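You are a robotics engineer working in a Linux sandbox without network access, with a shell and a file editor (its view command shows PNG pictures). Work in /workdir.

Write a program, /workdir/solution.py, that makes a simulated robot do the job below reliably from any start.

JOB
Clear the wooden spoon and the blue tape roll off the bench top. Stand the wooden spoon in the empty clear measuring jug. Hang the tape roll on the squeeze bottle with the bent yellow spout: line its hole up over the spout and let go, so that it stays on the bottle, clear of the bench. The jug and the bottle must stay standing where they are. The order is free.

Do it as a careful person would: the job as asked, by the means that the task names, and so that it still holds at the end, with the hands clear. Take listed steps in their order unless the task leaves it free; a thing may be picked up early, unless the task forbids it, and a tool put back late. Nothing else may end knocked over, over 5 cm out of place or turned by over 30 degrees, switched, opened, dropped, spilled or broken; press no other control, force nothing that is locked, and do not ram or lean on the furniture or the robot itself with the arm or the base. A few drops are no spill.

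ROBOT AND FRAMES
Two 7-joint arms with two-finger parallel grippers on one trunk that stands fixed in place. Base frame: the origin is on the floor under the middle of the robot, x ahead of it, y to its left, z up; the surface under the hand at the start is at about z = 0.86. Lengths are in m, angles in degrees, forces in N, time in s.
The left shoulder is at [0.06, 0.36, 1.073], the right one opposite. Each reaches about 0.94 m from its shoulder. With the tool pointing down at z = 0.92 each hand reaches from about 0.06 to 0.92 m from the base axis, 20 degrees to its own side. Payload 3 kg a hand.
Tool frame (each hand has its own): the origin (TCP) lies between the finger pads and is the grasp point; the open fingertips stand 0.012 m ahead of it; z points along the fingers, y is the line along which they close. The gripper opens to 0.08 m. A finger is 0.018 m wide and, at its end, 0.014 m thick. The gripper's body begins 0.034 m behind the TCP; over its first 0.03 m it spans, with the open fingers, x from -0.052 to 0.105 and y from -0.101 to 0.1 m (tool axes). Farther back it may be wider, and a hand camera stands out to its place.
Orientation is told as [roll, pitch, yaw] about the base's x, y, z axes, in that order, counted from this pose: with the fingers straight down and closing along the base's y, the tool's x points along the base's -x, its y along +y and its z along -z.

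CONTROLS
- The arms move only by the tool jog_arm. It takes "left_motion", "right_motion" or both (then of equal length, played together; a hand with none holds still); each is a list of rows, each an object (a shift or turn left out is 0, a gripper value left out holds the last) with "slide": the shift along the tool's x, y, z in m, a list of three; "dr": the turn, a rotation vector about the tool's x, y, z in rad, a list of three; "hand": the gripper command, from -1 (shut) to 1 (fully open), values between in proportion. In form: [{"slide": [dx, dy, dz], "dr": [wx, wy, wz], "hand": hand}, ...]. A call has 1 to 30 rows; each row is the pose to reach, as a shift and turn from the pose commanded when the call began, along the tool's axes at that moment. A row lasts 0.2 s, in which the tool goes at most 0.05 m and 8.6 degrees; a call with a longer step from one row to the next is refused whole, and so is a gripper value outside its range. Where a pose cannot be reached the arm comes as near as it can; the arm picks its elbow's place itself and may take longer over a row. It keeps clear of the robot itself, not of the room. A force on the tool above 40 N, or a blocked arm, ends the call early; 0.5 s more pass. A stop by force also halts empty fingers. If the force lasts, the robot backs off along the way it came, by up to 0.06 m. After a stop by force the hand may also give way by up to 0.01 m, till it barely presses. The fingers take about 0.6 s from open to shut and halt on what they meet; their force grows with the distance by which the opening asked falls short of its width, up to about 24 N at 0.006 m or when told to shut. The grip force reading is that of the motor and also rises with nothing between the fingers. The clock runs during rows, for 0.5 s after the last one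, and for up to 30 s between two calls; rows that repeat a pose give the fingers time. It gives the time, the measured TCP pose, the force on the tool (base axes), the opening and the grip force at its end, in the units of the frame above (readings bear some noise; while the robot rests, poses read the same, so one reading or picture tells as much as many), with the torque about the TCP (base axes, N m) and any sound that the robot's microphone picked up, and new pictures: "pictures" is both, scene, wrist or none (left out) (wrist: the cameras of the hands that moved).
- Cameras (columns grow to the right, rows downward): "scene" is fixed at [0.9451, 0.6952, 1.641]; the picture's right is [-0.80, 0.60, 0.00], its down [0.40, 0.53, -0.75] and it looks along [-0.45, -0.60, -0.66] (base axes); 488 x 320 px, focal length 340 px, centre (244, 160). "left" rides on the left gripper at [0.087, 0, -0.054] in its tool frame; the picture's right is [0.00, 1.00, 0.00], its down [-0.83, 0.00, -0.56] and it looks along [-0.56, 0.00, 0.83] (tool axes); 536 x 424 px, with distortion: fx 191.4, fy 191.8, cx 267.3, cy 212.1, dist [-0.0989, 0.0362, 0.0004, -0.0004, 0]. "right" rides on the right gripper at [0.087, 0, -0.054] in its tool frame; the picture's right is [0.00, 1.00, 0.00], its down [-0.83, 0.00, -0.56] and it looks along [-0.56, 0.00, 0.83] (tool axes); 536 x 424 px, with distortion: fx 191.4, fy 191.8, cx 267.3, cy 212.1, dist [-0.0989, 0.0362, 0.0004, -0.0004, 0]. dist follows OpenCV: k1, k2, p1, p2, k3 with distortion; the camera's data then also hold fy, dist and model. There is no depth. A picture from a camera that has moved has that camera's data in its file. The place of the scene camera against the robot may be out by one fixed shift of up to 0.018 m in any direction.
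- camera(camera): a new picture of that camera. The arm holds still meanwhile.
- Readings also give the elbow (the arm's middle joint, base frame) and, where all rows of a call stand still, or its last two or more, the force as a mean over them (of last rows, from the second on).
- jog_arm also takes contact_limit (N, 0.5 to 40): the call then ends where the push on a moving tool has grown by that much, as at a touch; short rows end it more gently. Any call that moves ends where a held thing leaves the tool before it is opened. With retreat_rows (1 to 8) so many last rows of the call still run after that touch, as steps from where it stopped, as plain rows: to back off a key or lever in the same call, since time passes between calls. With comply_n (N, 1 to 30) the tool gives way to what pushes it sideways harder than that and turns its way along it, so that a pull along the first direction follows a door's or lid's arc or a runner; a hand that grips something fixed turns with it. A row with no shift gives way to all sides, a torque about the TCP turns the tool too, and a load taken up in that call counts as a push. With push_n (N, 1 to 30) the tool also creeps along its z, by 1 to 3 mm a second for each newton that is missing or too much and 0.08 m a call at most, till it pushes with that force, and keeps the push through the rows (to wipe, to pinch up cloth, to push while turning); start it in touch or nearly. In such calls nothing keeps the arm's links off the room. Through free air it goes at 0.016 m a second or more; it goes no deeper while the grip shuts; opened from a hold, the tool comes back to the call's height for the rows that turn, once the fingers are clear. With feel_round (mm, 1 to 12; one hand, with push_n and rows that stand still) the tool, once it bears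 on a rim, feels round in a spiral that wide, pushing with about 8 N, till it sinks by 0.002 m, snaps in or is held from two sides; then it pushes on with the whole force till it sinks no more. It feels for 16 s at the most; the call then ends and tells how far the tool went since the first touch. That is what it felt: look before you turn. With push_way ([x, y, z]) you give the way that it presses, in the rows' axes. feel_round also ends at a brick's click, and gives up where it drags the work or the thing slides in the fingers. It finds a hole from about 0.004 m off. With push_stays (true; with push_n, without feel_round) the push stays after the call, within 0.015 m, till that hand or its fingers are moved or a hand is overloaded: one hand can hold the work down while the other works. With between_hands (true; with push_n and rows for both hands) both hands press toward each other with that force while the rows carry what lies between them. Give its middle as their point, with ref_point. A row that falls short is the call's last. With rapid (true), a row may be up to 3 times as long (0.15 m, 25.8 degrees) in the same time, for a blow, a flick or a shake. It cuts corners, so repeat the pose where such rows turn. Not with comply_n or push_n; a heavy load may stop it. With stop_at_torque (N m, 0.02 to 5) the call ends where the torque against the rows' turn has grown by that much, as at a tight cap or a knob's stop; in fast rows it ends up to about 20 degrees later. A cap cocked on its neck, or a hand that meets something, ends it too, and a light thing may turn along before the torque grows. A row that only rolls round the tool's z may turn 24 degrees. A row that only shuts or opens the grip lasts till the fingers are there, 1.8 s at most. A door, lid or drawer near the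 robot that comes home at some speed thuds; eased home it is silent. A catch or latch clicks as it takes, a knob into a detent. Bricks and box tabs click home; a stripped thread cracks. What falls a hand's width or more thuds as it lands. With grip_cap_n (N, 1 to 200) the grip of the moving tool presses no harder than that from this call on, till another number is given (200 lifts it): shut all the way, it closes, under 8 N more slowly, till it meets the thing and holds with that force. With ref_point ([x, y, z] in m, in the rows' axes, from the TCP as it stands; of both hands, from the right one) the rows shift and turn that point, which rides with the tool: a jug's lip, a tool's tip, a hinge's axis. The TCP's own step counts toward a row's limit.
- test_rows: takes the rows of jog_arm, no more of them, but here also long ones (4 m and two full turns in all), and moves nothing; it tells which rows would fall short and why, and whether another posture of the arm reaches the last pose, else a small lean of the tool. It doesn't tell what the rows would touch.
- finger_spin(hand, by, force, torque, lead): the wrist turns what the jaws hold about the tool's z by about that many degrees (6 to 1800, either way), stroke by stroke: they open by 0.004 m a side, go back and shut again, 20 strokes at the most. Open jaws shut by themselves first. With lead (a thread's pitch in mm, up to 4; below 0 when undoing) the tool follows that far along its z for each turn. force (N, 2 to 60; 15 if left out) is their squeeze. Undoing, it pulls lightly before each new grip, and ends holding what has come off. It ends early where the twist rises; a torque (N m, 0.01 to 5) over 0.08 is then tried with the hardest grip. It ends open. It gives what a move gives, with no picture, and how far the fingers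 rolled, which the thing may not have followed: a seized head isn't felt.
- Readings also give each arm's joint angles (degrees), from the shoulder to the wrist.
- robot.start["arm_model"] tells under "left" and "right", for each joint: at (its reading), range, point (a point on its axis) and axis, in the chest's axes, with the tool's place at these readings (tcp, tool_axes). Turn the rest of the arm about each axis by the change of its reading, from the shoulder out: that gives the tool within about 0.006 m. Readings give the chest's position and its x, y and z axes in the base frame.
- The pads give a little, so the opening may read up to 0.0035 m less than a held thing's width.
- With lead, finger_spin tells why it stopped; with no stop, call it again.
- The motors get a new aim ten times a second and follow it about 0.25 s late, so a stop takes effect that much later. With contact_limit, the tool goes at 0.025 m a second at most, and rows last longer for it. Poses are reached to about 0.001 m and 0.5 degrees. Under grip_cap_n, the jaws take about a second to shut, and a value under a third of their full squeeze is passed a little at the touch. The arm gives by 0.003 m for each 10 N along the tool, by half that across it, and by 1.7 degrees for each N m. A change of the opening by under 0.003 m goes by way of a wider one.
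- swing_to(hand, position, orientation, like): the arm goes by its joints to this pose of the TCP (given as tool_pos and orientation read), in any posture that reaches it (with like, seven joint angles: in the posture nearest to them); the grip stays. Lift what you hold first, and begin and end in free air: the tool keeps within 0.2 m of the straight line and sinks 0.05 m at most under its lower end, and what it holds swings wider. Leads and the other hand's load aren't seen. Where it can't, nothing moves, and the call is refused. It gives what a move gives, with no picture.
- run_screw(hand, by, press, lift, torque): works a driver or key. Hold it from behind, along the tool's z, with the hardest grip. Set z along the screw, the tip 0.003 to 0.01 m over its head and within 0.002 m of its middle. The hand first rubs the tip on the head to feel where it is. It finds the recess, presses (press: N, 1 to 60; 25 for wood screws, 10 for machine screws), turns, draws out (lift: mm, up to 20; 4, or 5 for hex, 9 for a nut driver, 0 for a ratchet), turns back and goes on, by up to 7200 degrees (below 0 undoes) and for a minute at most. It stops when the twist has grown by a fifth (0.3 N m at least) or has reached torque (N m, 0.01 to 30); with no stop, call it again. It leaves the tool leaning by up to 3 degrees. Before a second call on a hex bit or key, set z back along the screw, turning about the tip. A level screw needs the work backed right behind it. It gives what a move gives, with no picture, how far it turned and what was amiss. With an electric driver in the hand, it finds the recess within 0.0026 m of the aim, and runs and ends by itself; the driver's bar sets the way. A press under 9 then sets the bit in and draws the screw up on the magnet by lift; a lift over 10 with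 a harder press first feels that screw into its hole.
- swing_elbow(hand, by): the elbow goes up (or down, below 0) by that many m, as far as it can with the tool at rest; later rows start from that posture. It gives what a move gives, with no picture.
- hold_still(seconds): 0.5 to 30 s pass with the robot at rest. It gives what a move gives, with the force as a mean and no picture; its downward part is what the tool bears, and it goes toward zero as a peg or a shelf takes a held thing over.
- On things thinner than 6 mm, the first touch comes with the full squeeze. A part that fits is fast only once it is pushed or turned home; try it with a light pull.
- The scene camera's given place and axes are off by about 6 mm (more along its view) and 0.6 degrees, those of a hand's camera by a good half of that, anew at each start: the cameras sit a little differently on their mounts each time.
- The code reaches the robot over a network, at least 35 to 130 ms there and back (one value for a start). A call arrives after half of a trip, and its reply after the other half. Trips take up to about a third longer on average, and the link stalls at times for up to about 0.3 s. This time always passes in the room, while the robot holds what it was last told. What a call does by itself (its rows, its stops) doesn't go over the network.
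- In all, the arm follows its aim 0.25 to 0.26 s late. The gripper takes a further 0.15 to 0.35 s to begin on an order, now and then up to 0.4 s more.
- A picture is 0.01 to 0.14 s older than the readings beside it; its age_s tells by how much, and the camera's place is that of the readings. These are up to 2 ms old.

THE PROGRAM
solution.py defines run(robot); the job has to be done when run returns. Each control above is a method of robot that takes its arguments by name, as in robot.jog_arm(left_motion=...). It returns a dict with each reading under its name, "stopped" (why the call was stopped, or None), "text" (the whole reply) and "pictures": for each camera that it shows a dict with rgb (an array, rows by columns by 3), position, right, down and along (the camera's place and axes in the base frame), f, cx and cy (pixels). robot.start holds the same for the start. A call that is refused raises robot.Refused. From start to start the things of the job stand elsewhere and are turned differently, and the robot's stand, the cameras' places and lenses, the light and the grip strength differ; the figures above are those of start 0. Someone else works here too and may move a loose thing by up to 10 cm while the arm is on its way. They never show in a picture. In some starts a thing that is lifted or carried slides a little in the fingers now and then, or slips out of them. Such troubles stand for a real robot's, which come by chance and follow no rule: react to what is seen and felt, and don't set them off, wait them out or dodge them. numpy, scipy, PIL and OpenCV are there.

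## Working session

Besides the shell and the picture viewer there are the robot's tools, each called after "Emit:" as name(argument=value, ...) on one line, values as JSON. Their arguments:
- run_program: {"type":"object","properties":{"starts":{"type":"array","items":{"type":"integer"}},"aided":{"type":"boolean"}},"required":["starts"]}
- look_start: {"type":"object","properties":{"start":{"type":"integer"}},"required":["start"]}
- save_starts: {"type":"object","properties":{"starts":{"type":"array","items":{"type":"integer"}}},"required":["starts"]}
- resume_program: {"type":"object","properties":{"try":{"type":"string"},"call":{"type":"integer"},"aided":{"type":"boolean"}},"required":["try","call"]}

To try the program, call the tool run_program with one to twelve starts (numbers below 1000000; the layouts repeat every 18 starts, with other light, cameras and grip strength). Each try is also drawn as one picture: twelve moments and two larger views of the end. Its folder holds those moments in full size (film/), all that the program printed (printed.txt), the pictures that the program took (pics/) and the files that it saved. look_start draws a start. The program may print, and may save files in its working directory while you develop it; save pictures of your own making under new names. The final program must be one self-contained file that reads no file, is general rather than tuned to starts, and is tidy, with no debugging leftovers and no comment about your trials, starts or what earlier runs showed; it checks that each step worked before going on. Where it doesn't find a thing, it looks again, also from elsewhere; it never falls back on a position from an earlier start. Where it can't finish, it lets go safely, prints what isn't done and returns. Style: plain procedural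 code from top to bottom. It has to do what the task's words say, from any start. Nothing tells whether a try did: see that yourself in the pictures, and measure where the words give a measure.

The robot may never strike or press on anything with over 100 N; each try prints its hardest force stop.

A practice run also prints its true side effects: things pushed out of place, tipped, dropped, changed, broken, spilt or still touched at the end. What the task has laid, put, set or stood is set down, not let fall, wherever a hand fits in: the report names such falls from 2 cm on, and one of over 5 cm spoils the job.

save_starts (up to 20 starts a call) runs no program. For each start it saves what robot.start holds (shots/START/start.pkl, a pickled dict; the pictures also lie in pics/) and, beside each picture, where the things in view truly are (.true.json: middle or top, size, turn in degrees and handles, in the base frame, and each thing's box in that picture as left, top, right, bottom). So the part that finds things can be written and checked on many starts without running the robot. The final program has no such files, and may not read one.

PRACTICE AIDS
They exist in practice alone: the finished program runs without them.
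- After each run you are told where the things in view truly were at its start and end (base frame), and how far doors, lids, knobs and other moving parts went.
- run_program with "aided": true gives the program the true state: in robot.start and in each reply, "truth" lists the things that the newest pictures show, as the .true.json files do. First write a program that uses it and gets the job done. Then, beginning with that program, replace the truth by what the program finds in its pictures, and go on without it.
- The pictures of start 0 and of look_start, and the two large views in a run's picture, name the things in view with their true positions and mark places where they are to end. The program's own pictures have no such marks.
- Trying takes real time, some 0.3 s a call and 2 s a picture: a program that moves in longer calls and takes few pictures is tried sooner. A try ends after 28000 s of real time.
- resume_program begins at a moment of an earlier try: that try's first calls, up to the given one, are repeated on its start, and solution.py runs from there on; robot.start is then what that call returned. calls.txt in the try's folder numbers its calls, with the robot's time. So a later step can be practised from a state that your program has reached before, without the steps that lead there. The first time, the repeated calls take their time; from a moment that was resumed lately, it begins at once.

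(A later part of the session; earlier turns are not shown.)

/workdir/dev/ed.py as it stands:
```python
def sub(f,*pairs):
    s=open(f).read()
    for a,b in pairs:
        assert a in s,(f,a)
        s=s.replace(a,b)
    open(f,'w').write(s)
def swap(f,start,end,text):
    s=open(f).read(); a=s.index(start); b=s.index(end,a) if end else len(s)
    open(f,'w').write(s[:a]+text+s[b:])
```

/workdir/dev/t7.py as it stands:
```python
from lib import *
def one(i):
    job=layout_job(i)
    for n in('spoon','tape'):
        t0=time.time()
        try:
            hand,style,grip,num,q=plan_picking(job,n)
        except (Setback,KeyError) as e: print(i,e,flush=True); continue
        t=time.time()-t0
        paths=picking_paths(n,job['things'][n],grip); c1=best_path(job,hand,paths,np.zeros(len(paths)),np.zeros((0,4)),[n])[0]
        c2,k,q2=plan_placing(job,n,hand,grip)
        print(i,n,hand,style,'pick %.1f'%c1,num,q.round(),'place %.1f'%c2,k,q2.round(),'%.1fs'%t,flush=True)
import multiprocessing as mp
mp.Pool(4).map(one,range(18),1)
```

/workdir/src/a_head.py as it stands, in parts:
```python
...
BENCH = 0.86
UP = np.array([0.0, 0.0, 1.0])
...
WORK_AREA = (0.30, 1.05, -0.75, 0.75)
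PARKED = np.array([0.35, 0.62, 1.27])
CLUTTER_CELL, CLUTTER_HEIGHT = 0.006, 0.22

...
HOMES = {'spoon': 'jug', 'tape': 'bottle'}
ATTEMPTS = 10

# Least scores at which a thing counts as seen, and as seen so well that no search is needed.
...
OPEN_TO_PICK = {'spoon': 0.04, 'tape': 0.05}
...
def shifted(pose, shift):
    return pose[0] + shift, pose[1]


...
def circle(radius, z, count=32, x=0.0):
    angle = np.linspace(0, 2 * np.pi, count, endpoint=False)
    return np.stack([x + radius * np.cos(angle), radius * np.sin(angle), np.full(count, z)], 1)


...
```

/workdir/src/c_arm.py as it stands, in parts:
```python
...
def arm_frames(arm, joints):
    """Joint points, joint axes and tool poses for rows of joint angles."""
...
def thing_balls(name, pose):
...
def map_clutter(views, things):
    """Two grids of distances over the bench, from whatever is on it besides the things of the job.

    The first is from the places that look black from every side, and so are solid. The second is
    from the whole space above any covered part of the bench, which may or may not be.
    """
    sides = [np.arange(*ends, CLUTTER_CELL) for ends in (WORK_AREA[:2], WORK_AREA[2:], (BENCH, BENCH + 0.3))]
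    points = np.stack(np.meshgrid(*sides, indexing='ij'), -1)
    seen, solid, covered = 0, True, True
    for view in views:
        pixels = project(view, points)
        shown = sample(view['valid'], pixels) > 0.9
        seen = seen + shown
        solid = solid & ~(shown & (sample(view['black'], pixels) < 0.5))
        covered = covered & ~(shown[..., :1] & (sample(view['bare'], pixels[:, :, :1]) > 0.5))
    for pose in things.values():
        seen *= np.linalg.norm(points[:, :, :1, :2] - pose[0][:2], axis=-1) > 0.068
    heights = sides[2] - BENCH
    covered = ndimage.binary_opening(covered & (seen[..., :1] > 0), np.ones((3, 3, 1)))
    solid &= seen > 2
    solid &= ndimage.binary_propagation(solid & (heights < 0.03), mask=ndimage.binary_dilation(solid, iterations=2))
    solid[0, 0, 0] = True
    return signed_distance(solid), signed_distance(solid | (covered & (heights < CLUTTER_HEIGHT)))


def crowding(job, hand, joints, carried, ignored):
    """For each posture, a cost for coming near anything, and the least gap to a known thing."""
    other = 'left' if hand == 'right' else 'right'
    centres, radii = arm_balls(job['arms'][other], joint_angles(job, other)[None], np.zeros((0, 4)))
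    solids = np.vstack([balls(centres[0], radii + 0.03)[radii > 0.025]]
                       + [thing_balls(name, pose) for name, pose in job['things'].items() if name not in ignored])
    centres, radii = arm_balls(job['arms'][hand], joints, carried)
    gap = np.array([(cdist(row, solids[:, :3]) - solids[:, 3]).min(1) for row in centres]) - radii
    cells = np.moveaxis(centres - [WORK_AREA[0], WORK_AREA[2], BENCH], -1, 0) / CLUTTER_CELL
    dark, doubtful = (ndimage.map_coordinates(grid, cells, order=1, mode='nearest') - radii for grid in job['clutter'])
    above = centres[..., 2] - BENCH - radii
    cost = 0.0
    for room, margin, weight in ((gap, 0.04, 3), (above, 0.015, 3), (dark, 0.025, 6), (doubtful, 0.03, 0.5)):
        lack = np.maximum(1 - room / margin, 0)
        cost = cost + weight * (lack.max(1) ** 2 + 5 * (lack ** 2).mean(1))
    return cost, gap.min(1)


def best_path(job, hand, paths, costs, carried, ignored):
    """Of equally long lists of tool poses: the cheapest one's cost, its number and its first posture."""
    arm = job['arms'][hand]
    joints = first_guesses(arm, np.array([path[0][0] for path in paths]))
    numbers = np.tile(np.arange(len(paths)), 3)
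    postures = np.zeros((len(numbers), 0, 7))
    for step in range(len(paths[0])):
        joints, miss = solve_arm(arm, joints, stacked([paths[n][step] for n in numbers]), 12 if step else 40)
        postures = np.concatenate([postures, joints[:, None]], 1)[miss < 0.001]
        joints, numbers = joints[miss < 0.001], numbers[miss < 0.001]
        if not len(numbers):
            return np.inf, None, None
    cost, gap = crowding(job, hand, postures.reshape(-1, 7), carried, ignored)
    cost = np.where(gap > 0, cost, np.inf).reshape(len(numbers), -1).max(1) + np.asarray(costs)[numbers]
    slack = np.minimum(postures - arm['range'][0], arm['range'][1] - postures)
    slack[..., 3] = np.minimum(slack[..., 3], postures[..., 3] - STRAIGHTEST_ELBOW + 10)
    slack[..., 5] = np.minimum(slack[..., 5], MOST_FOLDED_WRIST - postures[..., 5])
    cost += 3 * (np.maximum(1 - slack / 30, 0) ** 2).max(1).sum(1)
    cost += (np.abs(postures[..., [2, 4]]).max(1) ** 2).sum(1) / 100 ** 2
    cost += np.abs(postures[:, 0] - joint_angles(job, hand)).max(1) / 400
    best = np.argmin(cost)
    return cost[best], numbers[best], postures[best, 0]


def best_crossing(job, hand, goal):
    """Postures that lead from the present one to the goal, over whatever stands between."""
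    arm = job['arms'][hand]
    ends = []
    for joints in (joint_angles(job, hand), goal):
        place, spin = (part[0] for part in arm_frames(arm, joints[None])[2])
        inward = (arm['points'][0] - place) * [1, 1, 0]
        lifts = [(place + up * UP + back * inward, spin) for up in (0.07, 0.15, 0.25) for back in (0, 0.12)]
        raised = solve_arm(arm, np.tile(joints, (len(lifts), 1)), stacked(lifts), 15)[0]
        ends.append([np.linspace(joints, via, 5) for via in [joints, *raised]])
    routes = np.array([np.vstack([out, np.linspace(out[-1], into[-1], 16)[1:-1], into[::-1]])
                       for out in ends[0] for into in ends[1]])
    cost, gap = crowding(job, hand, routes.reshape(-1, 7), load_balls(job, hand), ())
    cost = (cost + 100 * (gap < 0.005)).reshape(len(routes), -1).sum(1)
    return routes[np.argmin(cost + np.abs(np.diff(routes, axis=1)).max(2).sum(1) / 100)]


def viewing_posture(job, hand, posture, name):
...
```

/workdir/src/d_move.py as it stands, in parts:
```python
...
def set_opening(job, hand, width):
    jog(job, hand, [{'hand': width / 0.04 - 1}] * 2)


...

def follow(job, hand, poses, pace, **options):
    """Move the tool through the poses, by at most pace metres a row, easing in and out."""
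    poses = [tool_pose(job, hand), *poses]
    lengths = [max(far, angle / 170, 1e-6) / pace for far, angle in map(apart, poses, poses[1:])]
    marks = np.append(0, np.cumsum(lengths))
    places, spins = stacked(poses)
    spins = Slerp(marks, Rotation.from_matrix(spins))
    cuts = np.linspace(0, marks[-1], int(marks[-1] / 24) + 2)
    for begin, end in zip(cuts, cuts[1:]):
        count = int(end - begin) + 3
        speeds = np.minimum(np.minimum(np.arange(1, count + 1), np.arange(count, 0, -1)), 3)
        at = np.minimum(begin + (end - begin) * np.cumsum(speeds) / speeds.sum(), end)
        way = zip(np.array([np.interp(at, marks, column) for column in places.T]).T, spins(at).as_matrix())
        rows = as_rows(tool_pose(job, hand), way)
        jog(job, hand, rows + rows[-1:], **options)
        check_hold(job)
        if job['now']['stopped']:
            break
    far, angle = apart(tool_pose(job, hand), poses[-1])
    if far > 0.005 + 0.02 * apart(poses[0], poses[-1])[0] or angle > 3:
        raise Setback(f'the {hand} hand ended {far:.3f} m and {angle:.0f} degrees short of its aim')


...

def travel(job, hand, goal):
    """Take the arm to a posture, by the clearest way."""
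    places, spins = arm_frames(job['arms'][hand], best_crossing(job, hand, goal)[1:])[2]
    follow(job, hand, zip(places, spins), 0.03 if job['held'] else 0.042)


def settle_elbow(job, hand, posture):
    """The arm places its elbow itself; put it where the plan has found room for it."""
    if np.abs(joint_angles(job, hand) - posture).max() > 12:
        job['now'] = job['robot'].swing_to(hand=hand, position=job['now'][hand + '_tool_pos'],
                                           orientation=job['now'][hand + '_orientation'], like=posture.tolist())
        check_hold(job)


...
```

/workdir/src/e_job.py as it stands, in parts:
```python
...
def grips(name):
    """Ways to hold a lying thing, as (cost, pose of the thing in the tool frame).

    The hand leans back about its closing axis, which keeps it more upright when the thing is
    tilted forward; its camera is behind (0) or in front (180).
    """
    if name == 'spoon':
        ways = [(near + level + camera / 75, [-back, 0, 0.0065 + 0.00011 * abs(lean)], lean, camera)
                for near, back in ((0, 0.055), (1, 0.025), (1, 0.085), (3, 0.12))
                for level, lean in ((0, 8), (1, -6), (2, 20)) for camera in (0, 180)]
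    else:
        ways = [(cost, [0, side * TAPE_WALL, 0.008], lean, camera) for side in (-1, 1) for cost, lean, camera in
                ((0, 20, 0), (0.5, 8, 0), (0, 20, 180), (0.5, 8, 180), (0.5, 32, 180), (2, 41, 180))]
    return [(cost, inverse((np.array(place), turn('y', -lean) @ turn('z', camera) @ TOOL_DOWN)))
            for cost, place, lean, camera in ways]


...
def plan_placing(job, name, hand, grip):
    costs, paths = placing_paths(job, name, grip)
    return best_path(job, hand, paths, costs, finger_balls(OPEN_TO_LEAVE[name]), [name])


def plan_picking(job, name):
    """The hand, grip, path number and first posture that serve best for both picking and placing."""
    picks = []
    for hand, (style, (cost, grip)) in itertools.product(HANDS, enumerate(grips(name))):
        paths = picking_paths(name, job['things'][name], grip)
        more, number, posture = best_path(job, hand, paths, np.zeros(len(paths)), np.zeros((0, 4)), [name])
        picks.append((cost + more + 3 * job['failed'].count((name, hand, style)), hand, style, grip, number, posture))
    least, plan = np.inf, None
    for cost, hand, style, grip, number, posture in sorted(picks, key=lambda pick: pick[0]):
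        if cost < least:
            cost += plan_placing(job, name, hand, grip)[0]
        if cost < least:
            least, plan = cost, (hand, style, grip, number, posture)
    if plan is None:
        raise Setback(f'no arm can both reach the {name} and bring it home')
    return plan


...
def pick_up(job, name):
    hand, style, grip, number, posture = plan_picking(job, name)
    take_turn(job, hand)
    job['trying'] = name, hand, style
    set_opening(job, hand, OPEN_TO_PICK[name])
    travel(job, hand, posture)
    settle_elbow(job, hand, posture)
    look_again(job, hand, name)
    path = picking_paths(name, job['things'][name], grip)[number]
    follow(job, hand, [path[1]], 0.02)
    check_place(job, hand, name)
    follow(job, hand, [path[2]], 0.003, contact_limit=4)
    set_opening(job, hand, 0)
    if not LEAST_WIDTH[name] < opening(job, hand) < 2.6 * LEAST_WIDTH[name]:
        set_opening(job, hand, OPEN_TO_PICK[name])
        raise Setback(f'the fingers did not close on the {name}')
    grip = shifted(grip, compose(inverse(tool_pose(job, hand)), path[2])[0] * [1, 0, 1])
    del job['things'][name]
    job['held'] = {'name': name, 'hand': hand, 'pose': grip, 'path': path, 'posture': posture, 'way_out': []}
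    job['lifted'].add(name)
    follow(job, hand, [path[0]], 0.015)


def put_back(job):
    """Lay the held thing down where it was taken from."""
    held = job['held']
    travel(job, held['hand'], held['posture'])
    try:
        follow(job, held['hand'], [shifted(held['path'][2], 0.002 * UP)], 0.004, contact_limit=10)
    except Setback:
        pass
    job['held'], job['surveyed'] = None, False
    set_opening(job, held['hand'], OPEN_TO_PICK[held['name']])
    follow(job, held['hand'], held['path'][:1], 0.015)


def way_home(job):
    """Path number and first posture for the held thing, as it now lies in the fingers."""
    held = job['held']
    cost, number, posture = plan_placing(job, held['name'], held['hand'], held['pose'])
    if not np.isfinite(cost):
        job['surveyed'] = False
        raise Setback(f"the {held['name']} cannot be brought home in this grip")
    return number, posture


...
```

```bash
cd /workdir && cat > /tmp/e6.py <<'EOF'
exec(open('dev/ed.py').read())
swap('src/c_arm.py',"    cells = np.moveaxis(centres","def best_path","""    black, doubtful = clutter_room(job, centres) - radii
    above = centres[..., 2] - BENCH - radii
    cost = 0.0
    for room, margin, weight in ((gap, 0.04, 3), (above, 0.015, 3), (black, 0.025, 6), (np.maximum(doubtful, 0), 0.025, 6)):
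        lack = np.maximum(1 - room / margin, 0)
        cost = cost + weight * (lack.max(1) ** 2 + 5 * (lack ** 2).mean(1))
    return cost, gap.min(1)


""")
sub('src/c_arm.py',("def crowding(","""def clutter_room(job, points):
    cells = np.moveaxis(points - [WORK_AREA[0], WORK_AREA[2], BENCH], -1, 0) / CLUTTER_CELL
    return np.array([ndimage.map_coordinates(grid, cells, order=1, mode='nearest') for grid in job['clutter']])


def crowding("""),
("covered = ndimage.binary_opening(covered & (seen[..., :1] > 0), np.ones((3, 3, 1)))",
 "covered = ndimage.binary_opening(covered & (seen[..., :1] > 0), np.ones((2, 2, 1)))\n    covered = ndimage.binary_closing(covered, np.ones((5, 5, 1)))"),
('''"""Postures that lead from the present one to the goal, over whatever stands between."""''','''"""Postures that lead from the present one to the goal, and how crowded each of them is."""'''),
("""    cost = (cost + 100 * (gap < 0.005)).reshape(len(routes), -1).sum(1)
    return routes[np.argmin(cost + np.abs(np.diff(routes, axis=1)).max(2).sum(1) / 100)]""",
"""    cost = (cost + 100 * (gap < 0.005)).reshape(len(routes), -1)
    steps = np.abs(np.diff(routes, axis=1)).max(2)
    best = np.argmin((steps * (0.01 + 0.1 * (cost[:, 1:] + cost[:, :-1]))).sum(1))
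    return routes[best], cost[best]"""))
swap('src/d_move.py','def travel(','def settle_elbow','''def travel(job, hand, goal):
    """Take the arm to a posture by the clearest way, and feel along where even that is tight."""
    route, cost = best_crossing(job, hand, goal)
    poses = list(zip(*arm_frames(job['arms'][hand], route)[2]))
    for tight, steps in itertools.groupby(range(1, len(route)), lambda step: cost[step] > TIGHT):
        if tight:
            follow(job, hand, [poses[step] for step in steps], 0.005, contact_limit=6)
        else:
            follow(job, hand, [poses[step] for step in steps], 0.03 if job['held'] else 0.042)


''')
sub('src/a_head.py',("CLUTTER_CELL, CLUTTER_HEIGHT = 0.006, 0.22","CLUTTER_CELL, CLUTTER_HEIGHT, TIGHT = 0.006, 0.2, 1.5"))
sub('src/e_job.py',("0.0065 + 0.00011","0.0075 + 0.00011"),
("((0, 0.055), (1, 0.025), (1, 0.085), (3, 0.12))","((0, 0.055), (1, 0.025), (1, 0.085), (3, 0.12), (3, -0.005), (3, -0.04))"),
("            cost += plan_placing(job, name, hand, grip)[0]","            cost += min(plan_placing(job, name, hand, grip)[0], REGRIP_COST)"),
("no arm can both reach the {name} and bring it home","no hand can get at the {name}"),
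("""    \"\"\"The hand, grip, path number and first posture that serve best for both picking and placing.\"\"\"""",
"""    \"\"\"The hand, grip, path number and first posture that serve best for both picking and placing.

    Where no grip serves for both, the thing is first moved to a place with more room.
    \"\"\""""),
("""    del job['things'][name]
    job['held'] = {'name': name, 'hand': hand, 'pose': grip, 'path': path, 'posture': posture, 'way_out': []}
""","""    job['held'] = {'name': name, 'hand': hand, 'pose': grip, 'lay': job['things'].pop(name),
                   'path': path, 'posture': posture, 'way_out': []}
"""),
("put_back(job)\n            if","put_aside(job)\n            if"))
swap('src/e_job.py','def put_back','def way_home','''def plan_laying(job):
    """Tool poses and first posture for laying the held thing down with the most room round it."""
    held = job['held']
    others = np.vstack([thing_balls(name, pose) for name, pose in job['things'].items()])
    # Between the places where the things stand there is sure to be bench.
    places = np.array([pose[0][:2] for pose in (held['lay'], *job['things'].values())])
    paths, costs = [], []
    for shift in np.vstack([np.zeros(3), circle(0.06, 0, 8), circle(0.12, 0, 12), circle(0.2, 0, 16)]):
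        pose = shifted(held['lay'], shift)
        points = thing_balls(held['name'], pose)[:, :3]
        room = np.minimum((cdist(points[:, :2], others[:, :2]) - others[:, 3]).min(1), clutter_room(job, points)[1])
        on_bench = (places.min(0) <= pose[0][:2]).all() and (pose[0][:2] <= places.max(0)).all()
        if not paths or on_bench and room.min() > 0.03:
            paths.append([shifted(tool, shift + 0.002 * UP) for tool in held['path']])
            costs.append(60 * np.mean(np.maximum(1 - room / 0.13, 0) ** 2) + 5 * np.linalg.norm(shift))
    _, number, posture = best_path(job, held['hand'], paths, costs, np.zeros((0, 4)), ())
    return (paths[0], held['posture']) if number is None else (paths[number], posture)


def put_aside(job):
    """Lay the held thing back on the bench, to take it anew or to give up safely."""
    name, hand = job['held']['name'], job['held']['hand']
    path, posture = plan_laying(job)
    travel(job, hand, posture)
    settle_elbow(job, hand, posture)
    follow(job, hand, path[1:], 0.004, slack=0.02, contact_limit=8)
    job.update(held=None, surveyed=False)
    set_opening(job, hand, OPEN_TO_PICK[name])
    follow(job, hand, path[:1], 0.015)


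''')
sub('src/d_move.py',("def follow(job, hand, poses, pace, **options):","def follow(job, hand, poses, pace, slack=0.005, **options):"),("if far > 0.005 + 0.02","if far > slack + 0.02"))
sub('src/a_head.py',("ATTEMPTS = 10","ATTEMPTS = 10\nREGRIP_COST = 14"))
EOF
python3 /tmp/e6.py; OMP_NUM_THREADS=1 OPENBLAS_NUM_THREADS=1 python3 dev/t7.py | sort -k2,2 -k1,1n | awk '$6>1 || $0~/place [5-9]|place [0-9][0-9]|inf/'
```

```text
1 spoon right 8 pick 15.3 0 [ 35.  60. -26.  45.  28.  76. 113.] place 0.9 17 [ 30.  13.  -2.  99. -56. 104. -57.] 1.7s
2 spoon right 2 pick 1.8 0 [ 62.  13. -19. 120.  13.  45. 109.] place 0.4 17 [ -0.  -6.   7. 119. -49. 111. -51.] 1.1s
3 spoon right 0 pick 1.1 0 [ 37.  20.  -1. 109.  -9.  46.  59.] place 0.3 12 [  3.  12.  -1.  91. -39. 112. -51.] 1.6s
5 spoon left 22 pick 3.6 0 [ -4.  39.  30.  86.   0.  52. -72.] place 0.7 20 [  46.   43.    1.   45.   -7.   53. -170.] 1.5s
9 spoon right 0 pick 1.9 0 [ 49.  28. -25.  99.   5.  59. 110.] place 0.3 21 [-10.  -0.  14. 106. -33. 115. -42.] 1.7s
12 spoon right 4 pick 1.3 0 [ 63.  32. -28.  96.  -7.  56.  94.] place 0.2 4 [ -5.  -7.  10. 110. -19. 112. -32.] 1.9s
13 spoon right 8 pick 1.1 0 [27. 38.  7. 78. -3. 70. 19.] place 0.9 12 [ 37.  24.  -4.  84. -53. 111. -58.] 2.2s
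7 tape left 10 pick 0.3 4 [  16.   39.  -19.   86.  -24.   44. -102.] place 10.7 10 [  11.   29.    1.   73.   -3.   67. -166.] 2.0s
15 tape left 6 pick 2.6 3 [ -9.  30.  -1.  97. -18.  38.  48.] place 4.1 0 [  0.  -1.   3. 111.   0.  70.  29.] 1.7s
16 tape left 10 pick 2.6 7 [ 14.  59. -21.  47. -13.  85. -72.] place 6.4 0 [ -18.   11.   15.   99.    1.   59. -197.] 1.0s
```

```bash
cd /workdir && ls -la . src dev && wc -l src/*.py && cat dev/mk.sh && cat dev/hook.py
```

```text
.:
total 88
drwxr-xr-x  8 agent agent  4096 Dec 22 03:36 .
drwxr-xr-x 22 root  root   4096 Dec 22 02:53 ..
drwxr-xr-x  2 agent agent  4096 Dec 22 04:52 dev
drwxr-xr-x  2 agent agent  4096 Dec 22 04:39 pics
drwxr-xr-x 42 agent agent  4096 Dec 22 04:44 runs
drwxr-xr-x 20 agent agent  4096 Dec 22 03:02 shots
-rw-r--r--  1 agent agent 54891 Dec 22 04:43 solution.py
drwxr-xr-x  2 agent agent  4096 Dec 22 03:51 src
drwxr-xr-x  3 agent agent  4096 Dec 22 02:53 start0

dev:
total 16276
drwxr-xr-x 2 agent agent    4096 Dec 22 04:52 .
drwxr-xr-x 8 agent agent    4096 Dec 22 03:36 ..
-rw-r--r-- 1 agent agent 1067077 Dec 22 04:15 a.png
-rw-r--r-- 1 agent agent    1317 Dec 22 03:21 base.py
-rw-r--r-- 1 agent agent    1998 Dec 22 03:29 col.py
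-rw-r--r-- 1 agent agent     284 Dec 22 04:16 ed.py
-rw-r--r-- 1 agent agent    1866 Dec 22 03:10 exp1.py
-rw-r--r-- 1 agent agent    1993 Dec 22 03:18 exp2.py
-rw-r--r-- 1 agent agent     616 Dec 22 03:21 exp3.py
-rw-r--r-- 1 agent agent    2068 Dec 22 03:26 exp4.py
-rw-r--r-- 1 agent agent    1734 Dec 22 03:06 geo.py
-rw-r--r-- 1 agent agent    3507 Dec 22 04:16 hook.py
-rw-r--r-- 1 agent agent    3426 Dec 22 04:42 lib.py
-rw-r--r-- 1 agent agent 2660958 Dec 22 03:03 m_left0.png
-rw-r--r-- 1 agent agent 2584502 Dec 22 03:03 m_left1.png
-rw-r--r-- 1 agent agent 2715641 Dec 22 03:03 m_right0.png
-rw-r--r-- 1 agent agent 2730433 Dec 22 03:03 m_right1.png
-rw-r--r-- 1 agent agent 2448476 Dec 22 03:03 m_scene0.png
-rw-r--r-- 1 agent agent 2306515 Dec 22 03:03 m_scene1.png
-rw-r--r-- 1 agent agent     191 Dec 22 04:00 mk.sh
-rw-r--r-- 1 agent agent     603 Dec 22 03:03 mont.py
-rw-r--r-- 1 agent agent    3093 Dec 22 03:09 plan.py
-rw-r--r-- 1 agent agent    2168 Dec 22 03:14 plan2.py
-rw-r--r-- 1 agent agent     859 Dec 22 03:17 plan3.py
-rw-r--r-- 1 agent agent    1319 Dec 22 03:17 plan4.py
-rw-r--r-- 1 agent agent    1048 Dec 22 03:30 t1.py
-rw-r--r-- 1 agent agent    2458 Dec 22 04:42 t10.py
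-rw-r--r-- 1 agent agent    1809 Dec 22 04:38 t11.py
-rw-r--r-- 1 agent agent     798 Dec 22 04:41 t12.py
-rw-r--r-- 1 agent agent     492 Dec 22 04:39 t13.py
-rw-r--r-- 1 agent agent    2289 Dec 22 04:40 t14.py
-rw-r--r-- 1 agent agent    1209 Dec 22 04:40 t15.py
-rw-r--r-- 1 agent agent     813 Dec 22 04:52 t16.py
-rw-r--r-- 1 agent agent     468 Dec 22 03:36 t2.py
-rw-r--r-- 1 agent agent     632 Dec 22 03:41 t3.py
-rw-r--r-- 1 agent agent    1040 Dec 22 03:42 t4.py
-rw-r--r-- 1 agent agent     918 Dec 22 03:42 t5.py
-rw-r--r-- 1 agent agent    1752 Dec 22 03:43 t6.py
-rw-r--r-- 1 agent agent     612 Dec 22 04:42 t7.py
-rw-r--r-- 1 agent agent    1045 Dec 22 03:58 t8.py
-rw-r--r-- 1 agent agent     385 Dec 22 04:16 t9.py
-rw-r--r-- 1 agent agent     623 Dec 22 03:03 tr.py

src:
total 76
drwxr-xr-x 2 agent agent  4096 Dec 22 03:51 .
drwxr-xr-x 8 agent agent  4096 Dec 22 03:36 ..
-rw-r--r-- 1 agent agent  5285 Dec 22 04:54 a_head.py
-rw-r--r-- 1 agent agent 17255 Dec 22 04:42 b_vision.py
-rw-r--r-- 1 agent agent 12408 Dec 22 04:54 c_arm.py
-rw-r--r-- 1 agent agent  4951 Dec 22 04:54 d_move.py
-rw-r--r-- 1 agent agent 13483 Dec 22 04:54 e_job.py
  135 src/a_head.py
  342 src/b_vision.py
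  225 src/c_arm.py
  122 src/d_move.py
  292 src/e_job.py
 1116 total
#!/bin/bash
cd /workdir
cat src/[a-z]_*.py > solution.py
[ "$1" = final ] || cat dev/hook.py >> solution.py
python3 -c "import ast;ast.parse(open('solution.py').read())" && wc -l solution.py


# ======== development wrapper
import pickle as _pk, time as _tm
_run=run; _ALL=[]; _LOG=[]; _SH=[]; _J={}
def _log(*a): _LOG.append(' '.join(str(x) for x in a))
class _Spy:
    def __init__(s,r): s.r=r; s.start=r.start; s.Refused=r.Refused; s.last=r.start; s.truth={}; s.n=0
    def jog_arm(s,**k):
        s.n+=1; s.last=s.r.jog_arm(**k)
        if s.last['stopped']: _log('STOP',s.n,s.last['t'],s.last['stopped'])
        h=[x for x in k if x.endswith('_motion')][0][:-7]; r=s.last
        _ALL.append('%d t%.1f %s %d %s %s F%s w%s g%s %s'%(s.n,r['t'],h[0],len(k[h+'_motion']),r[h+'_tool_pos'],r[h+'_orientation'],r[h+'_wrist_force'],r[h+'_gripper_width'],r[h+'_grasp_force'],r['text'].count('sound') and [l for l in r['text'].splitlines() if 'sound' in l]))
        return s.last
    def __getattr__(s,n):
        def f(**k):
            s.n+=1; r=getattr(s.r,n)(**k)
            if n=='swing_to': _log('  swing',s.n,'%.1fs'%(r['t']-s.last['t']),np.round(np.array(r[k['hand']+'_joint angles'])-k['like']),np.round(1000*(np.array(r[k['hand']+'_tool_pos'])-k['position']),1)); s.last=r
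            if n=='camera':
                d={a:b for a,b in s.last.items() if a!='pictures'}; d['pictures']=r['pictures']; d['truth']=r.get('truth'); d['n']=s.n
                j=_J['job']; d['held']=j['held'] and {a:b for a,b in j['held'].items() if a!='view'}; d['things']=dict(j['things']); d['cam']=dict(j['camera_error']); _SH.append(d)
                s.truth={t['name']:t for t in r.get('truth') or []}
            return r
        return f
_N={'spoon':'wooden spoon','tape':'masking tape roll','bottle':'wash bottle','jug':'cloudy measuring jug'}
def _err(job,name,pose):
    t=job['robot'].truth.get(_N[name])
    if not t or pose is None: return ''
    c={'spoon':[0,0,.002],'tape':[0,0,0],'bottle':[.015,0,.1045],'jug':[-.0135,0,.0545]}[name]
    return 'err %s'%np.round(1000*(placed(pose,c)-t['centre'])).astype(int)
def _wrap(name,after):
    f=globals()[name]
    def g(*a,**k):
        r=f(*a,**k); after(r,*a,**k); return r
    globals()[name]=g
_r=lambda x,n=3:np.round(x,n)
_pt=globals()['tool_pose']
def tool_pose(job,hand): _J['job']=job; return _pt(job,hand)
_wrap('plan_picking',lambda r,job,name:_log('plan',name,r[0],'style',r[1],'path',r[3],_r(r[4],0),'t',job['now']['t']))
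_wrap('locate',lambda r,job,v,name,area:_log('  locate',name,_r(r[0][0]),*_J.get('sc')))
for _f in ('find_spoon','find_tape','find_bottle','find_jug'): _wrap(_f,lambda r,*a:_J.__setitem__('sc',[round(r[1],2)]))
for _f in ('find_standing_spoon','find_hanging_tape'): _wrap(_f,lambda r,*a:_J['sc'].append(round(r[1],2)))
_wrap('fit_held',lambda r,v,name,last:_log('  held',name,'s%.2f'%r[1],_r(1000*r[0][0],1),'turn',_r(np.degrees(rotation_vector(r[0][1]@last[1].T)),1),'w',v['opening'],_err(_J['job'],name,compose(_pt(_J['job'],_J['job']['hand']),r[0]))))
_wrap('refit',lambda r,v,name,g:len(v)==1 and _log('  refit',_J['job']['robot'].n,name,'s%.2f'%r[1],_r(1000*(r[0][0]-g[0])[:2],1),round(heading((g[1].T@r[0][1])[:,0]),1),_err(_J['job'],name,r[0])))
_wrap('way_home',lambda r,job:_log('place',r[0],_r(r[1],0)))
_SHORT=[]
def print(*a): _log('>>',*a); _SHORT.append(' '.join(map(str,a))+' @%d'%_J['job']['robot'].n)
def run(robot):
    import builtins
    try: _run(_Spy(robot))
    finally:
        _pk.dump({'start':dict(robot.start),'shots':_SH},open('shots.pkl','wb')); open('all.txt','w').write('\n'.join(_ALL)+'\n'); open('log.txt','w').write('\n'.join(_LOG)+'\n')
        builtins.print('\n'.join(_SHORT))
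```

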